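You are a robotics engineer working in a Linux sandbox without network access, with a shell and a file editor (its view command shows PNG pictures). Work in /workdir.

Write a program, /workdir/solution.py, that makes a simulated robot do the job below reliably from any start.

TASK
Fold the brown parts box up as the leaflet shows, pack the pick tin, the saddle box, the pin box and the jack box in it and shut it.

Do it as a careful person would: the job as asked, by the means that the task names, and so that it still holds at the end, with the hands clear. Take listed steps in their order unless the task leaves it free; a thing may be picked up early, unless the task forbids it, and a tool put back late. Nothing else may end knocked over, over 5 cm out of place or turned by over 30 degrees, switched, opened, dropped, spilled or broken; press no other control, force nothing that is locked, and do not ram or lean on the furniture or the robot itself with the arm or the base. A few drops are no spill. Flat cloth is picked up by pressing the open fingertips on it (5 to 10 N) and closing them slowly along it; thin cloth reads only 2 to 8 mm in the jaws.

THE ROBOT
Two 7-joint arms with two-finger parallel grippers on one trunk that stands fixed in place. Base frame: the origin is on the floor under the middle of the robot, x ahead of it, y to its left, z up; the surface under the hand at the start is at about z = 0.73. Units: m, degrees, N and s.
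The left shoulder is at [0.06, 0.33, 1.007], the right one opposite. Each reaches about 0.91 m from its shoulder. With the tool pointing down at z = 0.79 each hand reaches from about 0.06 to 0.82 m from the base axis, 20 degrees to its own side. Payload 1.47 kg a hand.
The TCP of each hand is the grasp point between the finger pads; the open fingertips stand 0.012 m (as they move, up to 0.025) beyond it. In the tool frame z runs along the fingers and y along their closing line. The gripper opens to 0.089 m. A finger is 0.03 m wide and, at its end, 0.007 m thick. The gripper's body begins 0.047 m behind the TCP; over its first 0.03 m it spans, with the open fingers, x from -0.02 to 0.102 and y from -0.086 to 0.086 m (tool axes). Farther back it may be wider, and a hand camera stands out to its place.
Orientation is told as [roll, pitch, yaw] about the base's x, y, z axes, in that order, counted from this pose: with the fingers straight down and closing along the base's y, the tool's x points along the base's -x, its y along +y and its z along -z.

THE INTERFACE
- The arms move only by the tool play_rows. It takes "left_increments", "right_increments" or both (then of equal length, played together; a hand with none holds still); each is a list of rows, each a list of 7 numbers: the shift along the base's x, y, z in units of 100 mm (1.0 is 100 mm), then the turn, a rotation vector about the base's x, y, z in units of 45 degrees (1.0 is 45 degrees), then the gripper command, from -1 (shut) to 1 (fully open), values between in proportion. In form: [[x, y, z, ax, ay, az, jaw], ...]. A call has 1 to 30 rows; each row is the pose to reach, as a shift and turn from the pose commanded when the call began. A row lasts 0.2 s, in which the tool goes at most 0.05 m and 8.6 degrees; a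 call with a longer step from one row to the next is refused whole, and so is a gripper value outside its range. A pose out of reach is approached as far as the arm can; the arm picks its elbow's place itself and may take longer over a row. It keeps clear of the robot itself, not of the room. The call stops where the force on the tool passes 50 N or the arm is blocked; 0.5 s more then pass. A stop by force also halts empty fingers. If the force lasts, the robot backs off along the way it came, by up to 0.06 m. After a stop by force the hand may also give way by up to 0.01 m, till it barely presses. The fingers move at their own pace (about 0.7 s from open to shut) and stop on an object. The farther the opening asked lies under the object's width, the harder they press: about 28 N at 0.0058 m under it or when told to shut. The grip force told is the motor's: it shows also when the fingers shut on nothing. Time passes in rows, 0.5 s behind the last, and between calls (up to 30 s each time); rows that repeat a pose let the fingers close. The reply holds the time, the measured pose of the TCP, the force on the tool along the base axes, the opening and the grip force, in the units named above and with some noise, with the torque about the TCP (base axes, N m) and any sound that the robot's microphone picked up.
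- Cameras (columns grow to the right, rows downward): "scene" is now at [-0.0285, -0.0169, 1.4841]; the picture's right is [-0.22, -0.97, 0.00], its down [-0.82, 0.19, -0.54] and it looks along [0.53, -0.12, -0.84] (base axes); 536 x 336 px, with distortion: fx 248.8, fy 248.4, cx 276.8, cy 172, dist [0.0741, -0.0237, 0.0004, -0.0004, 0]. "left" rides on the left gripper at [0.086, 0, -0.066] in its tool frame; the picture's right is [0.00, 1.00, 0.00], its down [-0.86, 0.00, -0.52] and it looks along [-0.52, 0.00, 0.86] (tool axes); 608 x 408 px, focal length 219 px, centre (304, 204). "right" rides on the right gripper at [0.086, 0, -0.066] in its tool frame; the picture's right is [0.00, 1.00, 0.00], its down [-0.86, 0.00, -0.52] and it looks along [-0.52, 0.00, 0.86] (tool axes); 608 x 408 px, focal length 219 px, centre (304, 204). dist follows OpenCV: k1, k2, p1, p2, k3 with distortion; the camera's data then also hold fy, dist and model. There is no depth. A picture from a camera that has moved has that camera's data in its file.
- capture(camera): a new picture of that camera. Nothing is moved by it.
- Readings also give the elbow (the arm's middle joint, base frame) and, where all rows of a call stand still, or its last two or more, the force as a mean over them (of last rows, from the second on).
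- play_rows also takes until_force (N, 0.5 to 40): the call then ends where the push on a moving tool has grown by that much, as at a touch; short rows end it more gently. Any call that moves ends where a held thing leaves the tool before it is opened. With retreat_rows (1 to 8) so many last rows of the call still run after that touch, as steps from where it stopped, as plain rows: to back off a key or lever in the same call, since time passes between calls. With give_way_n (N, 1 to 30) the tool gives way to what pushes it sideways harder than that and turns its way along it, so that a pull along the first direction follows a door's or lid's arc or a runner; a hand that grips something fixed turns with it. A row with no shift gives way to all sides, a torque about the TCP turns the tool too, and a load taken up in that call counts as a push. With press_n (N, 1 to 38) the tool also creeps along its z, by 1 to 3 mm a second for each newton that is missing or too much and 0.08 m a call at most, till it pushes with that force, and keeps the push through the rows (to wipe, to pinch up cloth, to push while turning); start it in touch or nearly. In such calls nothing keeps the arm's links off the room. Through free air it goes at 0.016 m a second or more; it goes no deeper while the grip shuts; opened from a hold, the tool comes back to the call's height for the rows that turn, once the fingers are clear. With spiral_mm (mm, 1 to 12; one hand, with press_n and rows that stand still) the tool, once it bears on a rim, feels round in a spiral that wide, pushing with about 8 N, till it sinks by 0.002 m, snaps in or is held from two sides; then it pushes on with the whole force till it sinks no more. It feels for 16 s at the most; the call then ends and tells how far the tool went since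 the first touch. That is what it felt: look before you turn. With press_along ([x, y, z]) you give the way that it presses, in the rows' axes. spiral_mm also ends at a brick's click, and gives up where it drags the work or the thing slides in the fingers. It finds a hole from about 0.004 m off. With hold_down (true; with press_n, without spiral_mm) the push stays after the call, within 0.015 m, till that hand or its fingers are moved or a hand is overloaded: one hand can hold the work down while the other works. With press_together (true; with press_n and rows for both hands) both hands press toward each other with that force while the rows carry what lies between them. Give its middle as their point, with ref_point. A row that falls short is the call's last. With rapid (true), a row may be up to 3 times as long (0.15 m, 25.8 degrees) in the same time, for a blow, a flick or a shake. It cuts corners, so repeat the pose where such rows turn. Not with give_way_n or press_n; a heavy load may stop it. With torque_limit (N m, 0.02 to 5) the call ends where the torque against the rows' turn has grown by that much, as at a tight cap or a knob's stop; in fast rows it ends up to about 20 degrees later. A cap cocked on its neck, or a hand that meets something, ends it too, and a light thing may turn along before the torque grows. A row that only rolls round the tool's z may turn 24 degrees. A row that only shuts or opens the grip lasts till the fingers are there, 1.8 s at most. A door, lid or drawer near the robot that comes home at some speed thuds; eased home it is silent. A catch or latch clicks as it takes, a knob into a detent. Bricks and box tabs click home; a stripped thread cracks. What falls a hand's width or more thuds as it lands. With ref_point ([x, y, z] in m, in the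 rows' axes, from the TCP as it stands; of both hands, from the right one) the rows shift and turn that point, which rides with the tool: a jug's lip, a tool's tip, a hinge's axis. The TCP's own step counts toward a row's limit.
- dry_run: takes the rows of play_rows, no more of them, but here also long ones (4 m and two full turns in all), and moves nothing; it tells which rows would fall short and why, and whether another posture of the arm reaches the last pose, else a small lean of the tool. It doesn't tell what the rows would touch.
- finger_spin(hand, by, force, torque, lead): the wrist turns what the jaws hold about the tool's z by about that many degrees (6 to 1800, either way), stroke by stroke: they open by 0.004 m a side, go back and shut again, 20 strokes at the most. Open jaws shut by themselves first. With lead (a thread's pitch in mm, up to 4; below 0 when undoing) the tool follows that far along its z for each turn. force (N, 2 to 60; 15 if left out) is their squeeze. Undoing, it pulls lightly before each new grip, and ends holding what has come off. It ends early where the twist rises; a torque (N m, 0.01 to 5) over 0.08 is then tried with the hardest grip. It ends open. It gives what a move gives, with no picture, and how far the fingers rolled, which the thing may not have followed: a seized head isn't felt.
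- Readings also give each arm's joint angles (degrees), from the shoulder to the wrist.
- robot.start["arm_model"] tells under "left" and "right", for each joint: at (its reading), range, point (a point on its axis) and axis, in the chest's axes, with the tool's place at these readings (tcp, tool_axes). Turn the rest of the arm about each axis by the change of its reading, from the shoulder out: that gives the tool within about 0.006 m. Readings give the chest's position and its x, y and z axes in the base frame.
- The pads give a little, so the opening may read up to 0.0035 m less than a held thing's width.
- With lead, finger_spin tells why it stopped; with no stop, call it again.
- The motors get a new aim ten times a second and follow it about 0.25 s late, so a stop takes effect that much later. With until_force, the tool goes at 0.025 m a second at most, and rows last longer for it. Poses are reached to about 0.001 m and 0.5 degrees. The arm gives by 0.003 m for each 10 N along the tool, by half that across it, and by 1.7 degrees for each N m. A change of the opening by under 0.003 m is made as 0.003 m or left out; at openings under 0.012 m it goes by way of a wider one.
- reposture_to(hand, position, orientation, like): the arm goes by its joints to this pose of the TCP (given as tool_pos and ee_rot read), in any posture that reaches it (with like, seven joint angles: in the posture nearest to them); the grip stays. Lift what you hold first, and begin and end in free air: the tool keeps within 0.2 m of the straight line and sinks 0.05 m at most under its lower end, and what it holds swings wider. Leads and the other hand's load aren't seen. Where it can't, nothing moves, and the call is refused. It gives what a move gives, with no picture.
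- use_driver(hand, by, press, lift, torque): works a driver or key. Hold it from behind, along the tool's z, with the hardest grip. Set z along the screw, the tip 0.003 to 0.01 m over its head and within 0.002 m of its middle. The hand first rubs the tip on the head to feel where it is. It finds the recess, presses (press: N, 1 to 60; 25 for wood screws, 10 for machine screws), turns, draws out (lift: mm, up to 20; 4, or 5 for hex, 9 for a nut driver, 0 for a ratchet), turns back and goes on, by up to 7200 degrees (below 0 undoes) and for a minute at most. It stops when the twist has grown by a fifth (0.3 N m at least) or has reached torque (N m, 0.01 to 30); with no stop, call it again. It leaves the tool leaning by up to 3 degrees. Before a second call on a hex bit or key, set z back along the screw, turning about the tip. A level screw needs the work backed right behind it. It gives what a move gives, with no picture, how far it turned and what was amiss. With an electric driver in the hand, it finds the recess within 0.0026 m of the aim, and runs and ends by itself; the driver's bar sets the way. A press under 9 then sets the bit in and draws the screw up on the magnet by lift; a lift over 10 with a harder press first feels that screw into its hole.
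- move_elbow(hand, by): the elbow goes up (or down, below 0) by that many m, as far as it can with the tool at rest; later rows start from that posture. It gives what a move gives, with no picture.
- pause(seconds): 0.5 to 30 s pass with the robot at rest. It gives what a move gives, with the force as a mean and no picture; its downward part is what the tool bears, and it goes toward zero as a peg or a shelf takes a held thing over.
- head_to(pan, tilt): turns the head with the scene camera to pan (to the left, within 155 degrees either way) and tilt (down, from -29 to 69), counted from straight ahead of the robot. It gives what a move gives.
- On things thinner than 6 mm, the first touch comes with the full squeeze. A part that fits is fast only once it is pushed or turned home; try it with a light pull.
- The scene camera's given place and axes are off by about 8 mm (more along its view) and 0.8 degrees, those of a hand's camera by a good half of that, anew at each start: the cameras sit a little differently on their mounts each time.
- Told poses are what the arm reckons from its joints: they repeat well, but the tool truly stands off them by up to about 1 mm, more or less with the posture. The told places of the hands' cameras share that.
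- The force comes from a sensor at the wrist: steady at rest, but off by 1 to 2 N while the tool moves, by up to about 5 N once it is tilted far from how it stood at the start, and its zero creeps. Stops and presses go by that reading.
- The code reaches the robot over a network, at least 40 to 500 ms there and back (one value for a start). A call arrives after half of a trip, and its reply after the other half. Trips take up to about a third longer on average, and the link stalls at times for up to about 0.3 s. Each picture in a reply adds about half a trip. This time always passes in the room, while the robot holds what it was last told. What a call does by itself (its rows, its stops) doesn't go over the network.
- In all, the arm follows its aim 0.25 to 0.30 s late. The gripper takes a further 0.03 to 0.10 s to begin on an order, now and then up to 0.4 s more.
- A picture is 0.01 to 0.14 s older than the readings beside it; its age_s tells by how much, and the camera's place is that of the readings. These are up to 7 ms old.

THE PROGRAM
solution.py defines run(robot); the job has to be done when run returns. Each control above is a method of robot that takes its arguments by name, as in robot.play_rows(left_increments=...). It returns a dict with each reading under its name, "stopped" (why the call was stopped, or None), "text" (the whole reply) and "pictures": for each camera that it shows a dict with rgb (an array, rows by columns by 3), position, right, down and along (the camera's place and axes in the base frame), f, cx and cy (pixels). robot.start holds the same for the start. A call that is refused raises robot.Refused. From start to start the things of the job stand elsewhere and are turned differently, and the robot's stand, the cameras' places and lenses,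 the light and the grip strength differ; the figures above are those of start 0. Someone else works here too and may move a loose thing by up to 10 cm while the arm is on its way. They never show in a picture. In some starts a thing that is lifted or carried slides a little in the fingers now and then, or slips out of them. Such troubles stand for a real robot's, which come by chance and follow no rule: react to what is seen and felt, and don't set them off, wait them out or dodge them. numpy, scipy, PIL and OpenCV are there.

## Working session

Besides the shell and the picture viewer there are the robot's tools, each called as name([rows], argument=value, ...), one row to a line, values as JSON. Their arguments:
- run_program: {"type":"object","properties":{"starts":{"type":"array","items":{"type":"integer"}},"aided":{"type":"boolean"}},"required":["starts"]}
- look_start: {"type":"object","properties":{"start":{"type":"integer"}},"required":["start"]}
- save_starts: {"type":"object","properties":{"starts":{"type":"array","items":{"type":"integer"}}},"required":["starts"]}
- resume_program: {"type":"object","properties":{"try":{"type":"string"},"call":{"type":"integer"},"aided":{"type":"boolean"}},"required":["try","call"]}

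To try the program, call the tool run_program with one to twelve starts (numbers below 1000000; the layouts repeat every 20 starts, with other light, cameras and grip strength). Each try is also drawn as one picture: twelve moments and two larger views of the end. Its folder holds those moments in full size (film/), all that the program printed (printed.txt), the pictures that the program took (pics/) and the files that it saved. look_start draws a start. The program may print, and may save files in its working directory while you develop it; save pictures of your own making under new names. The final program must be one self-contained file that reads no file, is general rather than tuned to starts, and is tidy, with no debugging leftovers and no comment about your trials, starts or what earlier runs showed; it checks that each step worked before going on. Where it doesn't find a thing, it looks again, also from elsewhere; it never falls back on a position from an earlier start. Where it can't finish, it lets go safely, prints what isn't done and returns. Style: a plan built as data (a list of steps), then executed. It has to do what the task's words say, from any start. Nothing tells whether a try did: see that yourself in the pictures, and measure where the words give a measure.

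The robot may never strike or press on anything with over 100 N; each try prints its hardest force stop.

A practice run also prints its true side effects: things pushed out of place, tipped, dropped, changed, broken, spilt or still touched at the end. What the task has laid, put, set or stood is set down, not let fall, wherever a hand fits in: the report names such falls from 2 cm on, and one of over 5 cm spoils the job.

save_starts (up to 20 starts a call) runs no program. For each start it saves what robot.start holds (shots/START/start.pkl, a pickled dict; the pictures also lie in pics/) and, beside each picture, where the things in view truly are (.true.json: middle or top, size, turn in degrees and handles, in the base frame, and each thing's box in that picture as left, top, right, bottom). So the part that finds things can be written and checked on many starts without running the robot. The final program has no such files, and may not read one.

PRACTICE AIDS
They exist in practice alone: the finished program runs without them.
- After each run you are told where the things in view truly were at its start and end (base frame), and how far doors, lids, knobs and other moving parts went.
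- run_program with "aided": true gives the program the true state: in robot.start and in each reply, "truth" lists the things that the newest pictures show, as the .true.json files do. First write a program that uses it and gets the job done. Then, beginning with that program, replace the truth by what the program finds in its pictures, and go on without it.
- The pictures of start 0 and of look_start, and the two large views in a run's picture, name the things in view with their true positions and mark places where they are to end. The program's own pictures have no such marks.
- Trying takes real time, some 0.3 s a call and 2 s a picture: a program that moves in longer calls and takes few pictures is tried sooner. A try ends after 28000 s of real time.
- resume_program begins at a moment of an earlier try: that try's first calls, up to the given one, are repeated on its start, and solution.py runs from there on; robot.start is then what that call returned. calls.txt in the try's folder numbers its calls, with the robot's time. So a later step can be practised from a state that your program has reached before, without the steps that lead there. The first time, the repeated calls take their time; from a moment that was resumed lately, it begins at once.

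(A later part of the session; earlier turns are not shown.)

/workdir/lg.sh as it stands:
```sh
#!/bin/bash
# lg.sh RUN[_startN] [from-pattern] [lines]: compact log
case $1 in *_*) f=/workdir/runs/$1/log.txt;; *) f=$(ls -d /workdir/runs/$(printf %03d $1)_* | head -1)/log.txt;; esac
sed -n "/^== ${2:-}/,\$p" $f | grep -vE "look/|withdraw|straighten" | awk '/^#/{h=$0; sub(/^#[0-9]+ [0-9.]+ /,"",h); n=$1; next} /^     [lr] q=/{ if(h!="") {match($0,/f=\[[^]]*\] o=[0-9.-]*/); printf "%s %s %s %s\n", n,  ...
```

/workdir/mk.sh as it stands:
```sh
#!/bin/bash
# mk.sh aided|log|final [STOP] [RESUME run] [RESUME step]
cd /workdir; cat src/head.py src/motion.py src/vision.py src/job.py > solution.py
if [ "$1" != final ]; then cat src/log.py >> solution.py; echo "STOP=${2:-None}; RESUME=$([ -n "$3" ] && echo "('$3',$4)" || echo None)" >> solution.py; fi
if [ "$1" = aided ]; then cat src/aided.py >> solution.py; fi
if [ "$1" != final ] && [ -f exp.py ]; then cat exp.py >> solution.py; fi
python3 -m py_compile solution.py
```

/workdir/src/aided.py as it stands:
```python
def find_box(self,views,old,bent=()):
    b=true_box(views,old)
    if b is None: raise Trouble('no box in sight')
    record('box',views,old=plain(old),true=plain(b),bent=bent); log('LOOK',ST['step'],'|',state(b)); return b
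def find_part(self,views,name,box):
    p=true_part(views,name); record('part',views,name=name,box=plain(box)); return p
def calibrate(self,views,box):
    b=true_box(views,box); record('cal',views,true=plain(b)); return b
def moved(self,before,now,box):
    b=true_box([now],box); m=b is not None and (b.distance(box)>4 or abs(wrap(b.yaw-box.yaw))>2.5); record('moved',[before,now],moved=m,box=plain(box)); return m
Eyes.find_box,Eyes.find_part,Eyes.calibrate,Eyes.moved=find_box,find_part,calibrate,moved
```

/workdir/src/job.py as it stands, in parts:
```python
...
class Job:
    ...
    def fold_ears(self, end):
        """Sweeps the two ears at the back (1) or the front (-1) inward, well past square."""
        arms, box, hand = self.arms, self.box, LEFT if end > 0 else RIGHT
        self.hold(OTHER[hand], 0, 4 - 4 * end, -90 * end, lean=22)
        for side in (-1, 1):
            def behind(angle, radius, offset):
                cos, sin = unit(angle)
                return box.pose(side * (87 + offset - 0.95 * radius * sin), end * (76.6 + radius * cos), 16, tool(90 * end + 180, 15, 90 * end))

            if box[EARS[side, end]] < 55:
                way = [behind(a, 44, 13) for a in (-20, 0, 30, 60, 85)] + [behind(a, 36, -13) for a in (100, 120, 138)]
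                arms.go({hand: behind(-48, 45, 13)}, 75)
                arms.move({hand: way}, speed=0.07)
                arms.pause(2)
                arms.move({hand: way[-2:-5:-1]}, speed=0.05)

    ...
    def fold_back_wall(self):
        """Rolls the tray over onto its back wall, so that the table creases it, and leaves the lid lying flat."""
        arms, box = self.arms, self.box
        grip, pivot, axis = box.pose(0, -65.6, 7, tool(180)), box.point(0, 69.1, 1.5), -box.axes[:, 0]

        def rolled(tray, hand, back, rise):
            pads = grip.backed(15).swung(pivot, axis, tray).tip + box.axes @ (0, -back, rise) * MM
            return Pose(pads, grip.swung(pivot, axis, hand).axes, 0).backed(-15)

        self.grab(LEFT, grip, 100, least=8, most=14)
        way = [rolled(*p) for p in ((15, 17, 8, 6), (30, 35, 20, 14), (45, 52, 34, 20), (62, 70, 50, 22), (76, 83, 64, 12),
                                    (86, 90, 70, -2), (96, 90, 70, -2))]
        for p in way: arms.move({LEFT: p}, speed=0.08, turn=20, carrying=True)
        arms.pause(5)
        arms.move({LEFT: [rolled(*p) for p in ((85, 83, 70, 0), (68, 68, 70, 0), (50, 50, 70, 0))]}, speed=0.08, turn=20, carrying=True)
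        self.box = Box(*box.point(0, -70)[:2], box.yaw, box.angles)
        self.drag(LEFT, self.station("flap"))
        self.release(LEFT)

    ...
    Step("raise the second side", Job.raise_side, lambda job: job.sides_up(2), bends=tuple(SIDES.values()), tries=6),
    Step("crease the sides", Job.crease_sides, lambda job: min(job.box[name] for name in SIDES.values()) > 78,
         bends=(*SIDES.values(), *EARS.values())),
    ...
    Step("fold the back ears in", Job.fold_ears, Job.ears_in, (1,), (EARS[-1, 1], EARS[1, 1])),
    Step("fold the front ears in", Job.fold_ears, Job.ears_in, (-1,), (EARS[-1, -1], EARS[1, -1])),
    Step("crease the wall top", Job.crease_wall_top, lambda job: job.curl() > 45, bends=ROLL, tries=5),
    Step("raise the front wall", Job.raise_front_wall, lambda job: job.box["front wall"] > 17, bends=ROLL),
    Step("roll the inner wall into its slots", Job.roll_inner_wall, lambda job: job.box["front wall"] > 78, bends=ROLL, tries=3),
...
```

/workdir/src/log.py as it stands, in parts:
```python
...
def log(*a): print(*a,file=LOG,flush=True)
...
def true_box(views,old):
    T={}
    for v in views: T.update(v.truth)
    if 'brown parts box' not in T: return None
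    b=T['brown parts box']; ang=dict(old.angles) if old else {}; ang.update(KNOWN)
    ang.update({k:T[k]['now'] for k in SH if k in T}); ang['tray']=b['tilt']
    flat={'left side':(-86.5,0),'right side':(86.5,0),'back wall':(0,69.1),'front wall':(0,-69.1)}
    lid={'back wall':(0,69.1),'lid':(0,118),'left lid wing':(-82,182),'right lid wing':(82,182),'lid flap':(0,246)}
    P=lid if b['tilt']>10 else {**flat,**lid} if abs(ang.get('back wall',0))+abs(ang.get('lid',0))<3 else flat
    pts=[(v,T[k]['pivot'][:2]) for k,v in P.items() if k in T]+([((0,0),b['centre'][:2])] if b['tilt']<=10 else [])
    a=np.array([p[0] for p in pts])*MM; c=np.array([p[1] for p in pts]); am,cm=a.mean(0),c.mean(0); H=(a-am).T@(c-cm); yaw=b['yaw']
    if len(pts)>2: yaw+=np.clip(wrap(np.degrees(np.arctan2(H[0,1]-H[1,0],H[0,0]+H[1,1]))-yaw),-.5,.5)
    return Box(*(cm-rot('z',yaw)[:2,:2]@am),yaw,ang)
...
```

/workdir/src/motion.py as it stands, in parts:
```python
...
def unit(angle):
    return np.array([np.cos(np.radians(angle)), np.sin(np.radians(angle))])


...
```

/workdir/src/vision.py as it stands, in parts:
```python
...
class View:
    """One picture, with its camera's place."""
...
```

```bash
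cd /workdir; sed -n '/== raise the first/,/== raise the second/p' runs/078_start10/log.txt | grep -E -A2 "pry \[" | cut -c1-130 | sed "s/{'stops.*//" | head -24; for s in 10 8 15 16 18; do echo "--- $s"; grep -E "^==|HEARD|T .*WT=" runs/078_start$s/log.txt | sed -n '/== press the tabs/,$p' | grep -vE "== (bring|fold the l|fold the r|turn|pack|set|shut)" | cut -c1-100; done; ./lg.sh 078_start15 "fold the back wall" 24 | cut -c1-100
```

```text
#92 152.8 raise_side/lift/pry ['press_n', 'press_along'] stopped in row 12 (right hand): the force on the tool passed its limit at
     l q=[5, 11, 18, 150, -11, 10, 92] p=[431.0, 157.4, 757.2] f=[0.5, -0.1, 0.1] o=58.4 
     r q=[35, 46, 2, 86, 22, 48, 77] p=[535.4, 96.1, 760.1] f=[0.7, -3.4, 4.1] o=0.0 
--
#112 180.0 raise_side/lift/pry ['press_n', 'press_along'] stopped in row 12 (right hand): the force on the tool passed its limit a
     l q=[12, 12, 12, 148, -6, 11, 88] p=[437.2, 156.9, 757.6] f=[0.0, 0.0, -0.2] o=50.4 
     r q=[35, 47, 2, 84, 21, 49, 77] p=[539.8, 95.5, 760.1] f=[0.0, -2.7, 3.7] o=0.0 
--
#133 208.2 raise_side/lift/pry ['press_n', 'press_along'] stopped in row 15 (right hand): the force on the tool passed its limit a
     l q=[7, 11, 15, 151, -11, 5, 92] p=[442.0, 156.1, 763.2] f=[0.2, 0.1, 0.0] o=50.4 
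     r q=[34, 48, 2, 83, 21, 49, 77] p=[547.4, 96.0, 760.2] f=[1.1, -1.9, 2.0] o=0.0 
--
#153 236.6 raise_side/lift/pry ['press_n', 'press_along'] stopped in row 12 (right hand): the force on the tool passed its limit a
     l q=[12, 13, 10, 147, -5, 11, -92] p=[448.8, 155.4, 758.1] f=[-0.3, -0.1, -0.3] o=49.9 
     r q=[34, 50, 2, 80, 20, 51, 77] p=[553.9, 96.2, 760.1] f=[1.2, -2.2, 3.2] o=0.0 
--
#173 268.9 raise_side/lift/pry ['press_n', 'press_along']  
     l q=[8, 10, 13, 159, -7, -23, -92] p=[462.7, 149.8, 802.0] f=[-10.1, 6.1, 8.3] o=52.0 
     T LS=50 [559, 100, 731, -29.0, 0]
--- 10
== press the tabs home (after call 333)
     HEARD ['heard: click, click'] play_rows
     T WT=82 IW=97 [478, 26, 731, -1.0, 0]
== fold the back wall up (after call 341)
     T LBE=87 RBE=87 WT=78 IW=102 BW=64 LID=16 [477, 10, 813, -1.0, 80]
== make sure of the tabs (after call 454)
--- 8
== press the tabs home (after call 261)
     HEARD ['heard: click, click'] play_rows
     T WT=81 IW=98 [441, 27, 731, -1.0, 0]
== fold the back wall up (after call 270)
== make sure of the tabs (after call 383)
--- 15
== press the tabs home (after call 257)
== fold the back wall up (after call 257)
     T LBE=81 RBE=80 WT=75 IW=105 BW=27 [442, 25, 821, 0.0, 63]
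     T LBE=90 RBE=90 WT=73 IW=107 BW=90 LID=14 [441, 14, 801, -1.0, 90]
--- 16
== press the tabs home (after call 264)
     HEARD ['heard: click, click'] play_rows
     T WT=85 IW=94 [442, 27, 731, 0.0, 0]
== fold the back wall up (after call 273)
     T LBE=82 RBE=81 WT=80 IW=100 BW=28 [443, 27, 821, 0.0, 63]
== make sure of the tabs (after call 391)
--- 18
== press the tabs home (after call 260)
== fold the back wall up (after call 260)
== make sure of the tabs (after call 375)
== fold the back wall up (after call 257)
#258 fold_back_wall/grab/approach/go    l f=[-0.4, 0.2, 0.0] o=35.6
#260 fold_back_wall/grab    l f=[-0.2, 0.2, -0.1] o=35.6
#261 fold_back_wall/grab/pinch    l f=[-0.3, 0.4, 4.3] o=9.2
#262 fold_back_wall    l f=[0.0, 0.2, 1.5] o=9.2
     T BW=9 LID=6 [442, 20, 755, 0.0, 15]
#263 fold_back_wall    l f=[-0.4, 1.3, 3.7] o=10.0
     T BW=16 LID=15 [442, 15, 780, 0.0, 31]
#264 fold_back_wall    l f=[-0.9, 2.0, 5.2] o=12.4
     T BW=18 LID=26 [442, 14, 802, 0.0, 44]
#265 fold_back_wall    l f=[-1.1, 1.9, 6.6] o=16.8
     T BW=20 LID=36 [443, 20, 817, 0.0, 56]
#266 fold_back_wall    l f=[-2.0, -4.0, 26.5] o=21.6
     T LBE=81 RBE=80 WT=75 IW=105 BW=27 [442, 25, 821, 0.0, 63]
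#267 fold_back_wall    l f=[-2.6, -1.7, 3.4] o=9.2
     T LBE=90 RBE=90 WT=73 IW=107 BW=90 LID=14 [441, 14, 801, -1.0, 90]
#268 fold_back_wall    l f=[-2.1, -4.3, 11.3] o=9.2
#269 fold_back_wall/pause ['seconds']   l f=[-2.6, -4.2, 11.1] o=9.2
#270 fold_back_wall    l f=[-0.6, 0.6, 0.3] o=9.2
     T LBE=86 RBE=86 BW=49 [442, -19, 784, -1.0, 49]
#271 fold_back_wall/drag    l f=[-1.1, -0.2, 0.4] o=9.2
#272 fold_back_wall/release    l f=[-1.1, -0.2, 0.6] o=40.4
     T BW=43 [450, -42, 779, 0.0, 43]
LOOK fold the back wall up | (450,-62,-0) LBE=85 RBE=85 BW=43 LID=12 WT=74 IW=105 TR=43
```

```bash
cd /workdir
python3 - <<'EOF'
p='src/job.py'; s=open(p).read()
def rep(a,b,n=1):
    global s
    assert s.count(a)>=1,a
    s=s.replace(a,b)
rep('''[behind(a, 36, -13) for a in (100, 120, 138)]''','''[behind(a, 36, -13) for a in (100, 120, 146 + 8 * end)]''')
rep('''(15, 17, 8, 6), (30, 35, 20, 14), (45, 52, 34, 20), (62, 70, 50, 22), (76, 83, 64, 12),''','''(15, 17, 8, 5), (30, 35, 20, 10), (45, 52, 34, 13), (62, 70, 50, 10), (76, 83, 64, 4),''')
open(p,'w').write(s)
p='src/log.py'; s=open(p).read()
rep("    a=np.array([p[0] for p in pts])","    if not pts: pts=[((0,69.1-69.1*unit(b['tilt'])[0]),b['centre'][:2])]\n    a=np.array([p[0] for p in pts])")
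open(p,'w').write(s)
EOF
grep "^== fold the back ears" runs/078_start15/log.txt; ./mk.sh aided 99 078_start15 9
```

```text
== fold the back ears in (after call 156)
```

resume_program(try="078_start15", call=156, aided=true)

```text
start 15: the program ran to its end; ended at 800 s after 324 calls; force stops 0; side effects: none; picture: runs/079_start15/film.png
truly, at the start (base frame, m): brown parts box middle [0.505, 0.256, 0.732], turned 100.0 degrees; pick tin middle [0.461, -0.046, 0.738], turned 50.0 degrees; brown parts box inside top [0.503, 0.256, 0.733], turned 100.0 degrees; saddle box middle [0.54, -0.148, 0.738], turned 51.0 degrees; pin box middle [0.633, -0.023, 0.738], turned -57.0 degrees; jack box middle [0.678, -0.144, 0.739], turned 80.0 degrees; thumb nut middle [0.558, -0.422, 0.896], turned -90.0 degrees; brown parts box back wall middle [0.413, 0.24, 0.732], turned to -0.1 degrees (shut 90.0, open 0.0); brown parts box lid middle [0.325, 0.226, 0.731], turned to 0.1 degrees (shut 90.0, open 0.0); thumb nut middle [0.614, -0.422, 0.896], turned -90.0 degrees; brown parts box left back ear middle [0.432, 0.131, 0.732], turned to -0.0 degrees (shut 90.0, open 0.0); brown parts box right back ear middle [0.395, 0.35, 0.732], turned to -0.0 degrees (shut 90.0, open 0.0); brown parts box right lid wing middle [0.306, 0.324, 0.731], turned to 0.0 degrees (shut 90.0, open 0.0); brown parts box left lid wing middle [0.339, 0.126, 0.731], turned to 0.0 degrees (shut 90.0, open 0.0); brown parts box left side middle [0.523, 0.146, 0.732], turned to -0.0 degrees (shut 90.0, open 0.0); brown parts box right side middle [0.487, 0.366, 0.732], turned to -0.0 degrees (shut 90.0, open 0.0)
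truly, at the end (base frame, m): thumb nut middle [0.558, -0.422, 0.896], turned -90.0 degrees; thumb nut middle [0.614, -0.422, 0.896], turned -90.0 degrees; valve middle [0.586, -0.498, 0.833], turned -90.0 degrees; valve cage middle [0.586, -0.51, 0.855], turned -90.0 degrees; brown parts box wall top middle [0.451, -0.097, 0.781], turned to 81.5 degrees (shut 90.0, open 0.0); brown parts box front wall middle [0.451, -0.101, 0.756], turned to 89.5 degrees (shut 90.0, open 0.0); brown parts box inner wall middle [0.451, -0.094, 0.757], turned to 97.6 degrees (shut 90.0, open 0.0); brown parts box lid flap middle [0.451, -0.089, 0.758], turned to 86.9 degrees (shut 90.0, open 0.0); burnt valve middle [0.586, -0.556, 0.833], turned -90.0 degrees; valve amp middle [0.612, -0.51, 0.814], turned -90.0 degrees; brown parts box lid middle [0.452, -0.025, 0.78], turned to 92.9 degrees (shut 90.0, open 0.0); brown parts box right lid wing middle [0.534, -0.027, 0.761], turned to 87.8 degrees (shut 90.0, open 0.0); brown parts box right side middle [0.538, -0.031, 0.756], turned to 89.3 degrees (shut 90.0, open 0.0); thumb nut middle [0.558, -0.598, 0.896], turned -90.0 degrees; thumb nut middle [0.614, -0.598, 0.896], turned -90.0 degrees; brown parts box left side middle [0.365, -0.031, 0.756], turned to 89.7 degrees (shut 90.0, open 0.0)
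truly, parts that move: brown parts box back wall turns from 90 (shut) to 0 (open) degrees: -0.1 at the start, -0.2 to 90.6 on the way, 87.9 at the end; brown parts box lid turns from 90 (shut) to 0 (open) degrees: 0.1 at the start, -0.1 to 92.9 on the way, 92.9 at the end; brown parts box left back ear turns from 90 (shut) to 0 (open) degrees: -0 at the start, -28 to 150.7 on the way, 89.5 at the end; brown parts box right back ear turns from 90 (shut) to 0 (open) degrees: -0 at the start, -29.3 to 147.8 on the way, 89.4 at the end; brown parts box right lid wing turns from 90 (shut) to 0 (open) degrees: 0 at the start, 0 to 149.3 on the way, 87.8 at the end; brown parts box left lid wing turns from 90 (shut) to 0 (open) degrees: 0 at the start, 0 to 148.7 on the way, 87.8 at the end; brown parts box left side turns from 90 (shut) to 0 (open) degrees: -0 at the start, -0 to 148.4 on the way, 89.7 at the end; brown parts box right side turns from 90 (shut) to 0 (open) degrees: -0 at the start, -0 to 148.7 on the way, 89.3 at the end
pack the saddle box: stopped in row 11 (right hand): the held thing left the tool; the commanded pose is now the measured one
pack the jack box: stopped in row 13 (right hand): the held thing left the tool; the commanded pose is now the measured one
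sim 800 calls 480
```

```bash
cd /workdir; ./lg.sh 079_start15 "fold the back ears" 22 | grep -E "T |LOOK"| cut -c1-100; ./lg.sh 079_start15 "fold the back wall" 24 | cut -c1-100; grep -E "^LOOK|HEARD" runs/079_start15/log.txt | tail -16 | cut -c1-120
```

```text
     T LS=87 RS=87 LFE=-12 LBE=-12 [451, 20, 732, 0.0, 0]
     T LS=80 LBE=151 [452, 22, 731, 0.0, 0]
     T LBE=97 [452, 22, 731, 0.0, 0]
     T LBE=84 [452, 22, 731, 0.0, 0]
     T RS=84 RBE=148 [452, 22, 731, 0.0, 0]
     T RBE=95 [452, 22, 731, 0.0, 0]
     T RBE=82 [449, 18, 732, 0.0, 0]
LOOK fold the back ears in | (449,18,-0) LS=80 RS=82 LBE=84 RBE=82
== fold the back wall up (after call 255)
#256 fold_back_wall/grab/approach/go    l f=[-0.3, 0.0, 0.0] o=36.0
#258 fold_back_wall/grab    l f=[-0.5, 0.0, 0.2] o=36.0
#259 fold_back_wall/grab/pinch    l f=[-0.9, 0.9, 2.4] o=9.2
#260 fold_back_wall    l f=[-0.1, -0.4, 1.5] o=9.2
     T BW=11 LID=4 [439, 22, 754, 0.0, 15]
#261 fold_back_wall    l f=[-0.7, 0.8, 3.0] o=9.6
     T BW=25 LID=8 [439, 15, 775, 0.0, 32]
#262 fold_back_wall    l f=[-0.8, 0.4, 1.5] o=9.6
     T LBE=86 RBE=86 BW=43 [439, 7, 791, 0.0, 50]
#263 fold_back_wall    l f=[-1.7, -0.2, 1.7] o=9.2
     T RBE=87 BW=61 [439, 6, 802, 0.0, 68]
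#264 fold_back_wall    l f=[-1.7, -0.2, 1.6] o=9.2
     T BW=76 LID=5 [439, 9, 804, 0.0, 81]
#265 fold_back_wall    l f=[-2.7, -1.1, 2.9] o=9.2
     T BW=89 LID=0 [439, 17, 801, 0.0, 89]
#266 fold_back_wall    l f=[-1.7, -3.6, 8.8] o=9.6
     T BW=91 [438, 36, 801, 0.0, 91]
#267 <module>/fold_back_wall/pause ['seconds']   l f=[-2.1, -3.6, 9.0] o=9.6
#268 fold_back_wall    l f=[-0.9, 0.2, -0.1] o=9.2
     T LBE=87 RBE=86 BW=49 [439, -18, 784, 0.0, 49]
#269 fold_back_wall/drag    l f=[-1.1, 0.2, 0.6] o=9.2
#270 fold_back_wall/release    l f=[-0.7, 0.0, 0.5] o=40.4
     T BW=44 [450, -42, 779, 0.0, 43]
     HEARD ['heard: click, click'] play_rows
LOOK roll the inner wall into its slots | (439,28,-0) LS=90 RS=90 RFE=90 FW=90 WT=79 IW=100 LFE=90
LOOK fold the back wall up | (450,-60,0) RBE=86 BW=44 TR=43
LOOK fold the lid's flap | (442,-65,-2) FL=40
LOOK turn the wings to the hands | (576,-11,78) 
LOOK fold the left lid wing | (575,-10,78) BW=41 LW=86
LOOK fold the right lid wing | (574,-11,78) RW=86
LOOK set the tray down | (451,-30,0) TR=0
LOOK make sure of the tabs | (452,-30,0) 
LOOK pack the saddle box | (452,-30,0) 
LOOK pack the saddle box | (452,-30,0) 
LOOK pack the pin box | (452,-30,0) 
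LOOK pack the pick tin | (452,-30,0) 
LOOK pack the jack box | (452,-30,0) 
LOOK pack the jack box | (452,-30,0) 
LOOK shut the lid | (451,-31,-0) LBE=90 RBE=89 BW=88 LID=93 FL=87
```

```bash
cd /workdir; cat > dv.py <<'EOF'
"offline helpers"
import sys,pickle,json,glob,types,os,time,numpy as np,cv2
np.set_printoptions(precision=1,suppress=True,linewidth=200)
S=types.ModuleType('S'); exec(compile(''.join(open(f'/workdir/src/{n}.py').read() for n in ('head','motion','vision','job')),'S','exec'),S.__dict__)
class Run:
    def __init__(s,name):
        s.name=name=str(name); s.dir='/workdir/runs/'+name if '_' in name else glob.glob(f'/workdir/runs/{int(name):03d}_*')[0]; s.rec=pickle.load(open(s.dir+'/rec.pkl','rb'))
        calls=[int(l.split()[0]) for l in open(s.dir+'/calls.txt') if l.split() and l.split()[-1]=='capture']
        files=sorted((f for f in glob.glob(s.dir+'/pics/*.png') if not os.path.basename(f).startswith('000')),key=lambda f:int(os.path.basename(f).split('_')[0]))
        s.files=dict(zip(calls[::-1],files[::-1])); s.cache={}
    def picture(s,call):
        f=s.files[call]; p=json.load(open(f[:-4]+'.json')); p['rgb']=cv2.imread(f)[...,::-1].copy(); return p
    def view(s,call,cam,eyes=None):
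        assert s.files[call].endswith(cam+'.png'),(call,cam,s.files[call])
        return S.View(cam,s.picture(call),*([eyes.mounts[cam]] if eyes else []))
    def views(s,r,eyes=None): return [s.view(*c,eyes) for c in r['calls']]
    def find(s,step,kind='box',k=-1): return [r for r in s.rec if r['kind']==kind and r['step'].startswith(step)][k]
def sheet(ims,cols,out='/workdir/v/a.png',size=(608,408)):
    ims=[cv2.resize(i,size,interpolation=cv2.INTER_CUBIC) for i in ims]; ims+=[ims[0]*0]*(-len(ims)%cols)
    cv2.imwrite(out,np.vstack([np.hstack(ims[i:i+cols]) for i in range(0,len(ims),cols)]))
EOF
cat > t.py <<'EOF'
from dv import *
R=Run('078_start8')
ims=[]
for st in ('crease the sides','fold the front ears','raise the front wall','fold the left lid wing'):
    ims+=[v.picture['rgb'][...,::-1] for v in R.views(R.find(st))]
sheet(ims,3)
print(len(R.files), [ (r['kind']) for r in R.rec][:12])
EOF
python3 t.py
```

```text
122 ['box', 'cal', 'part', 'part', 'part', 'part', 'box', 'part', 'part', 'part', 'part', 'part']
```

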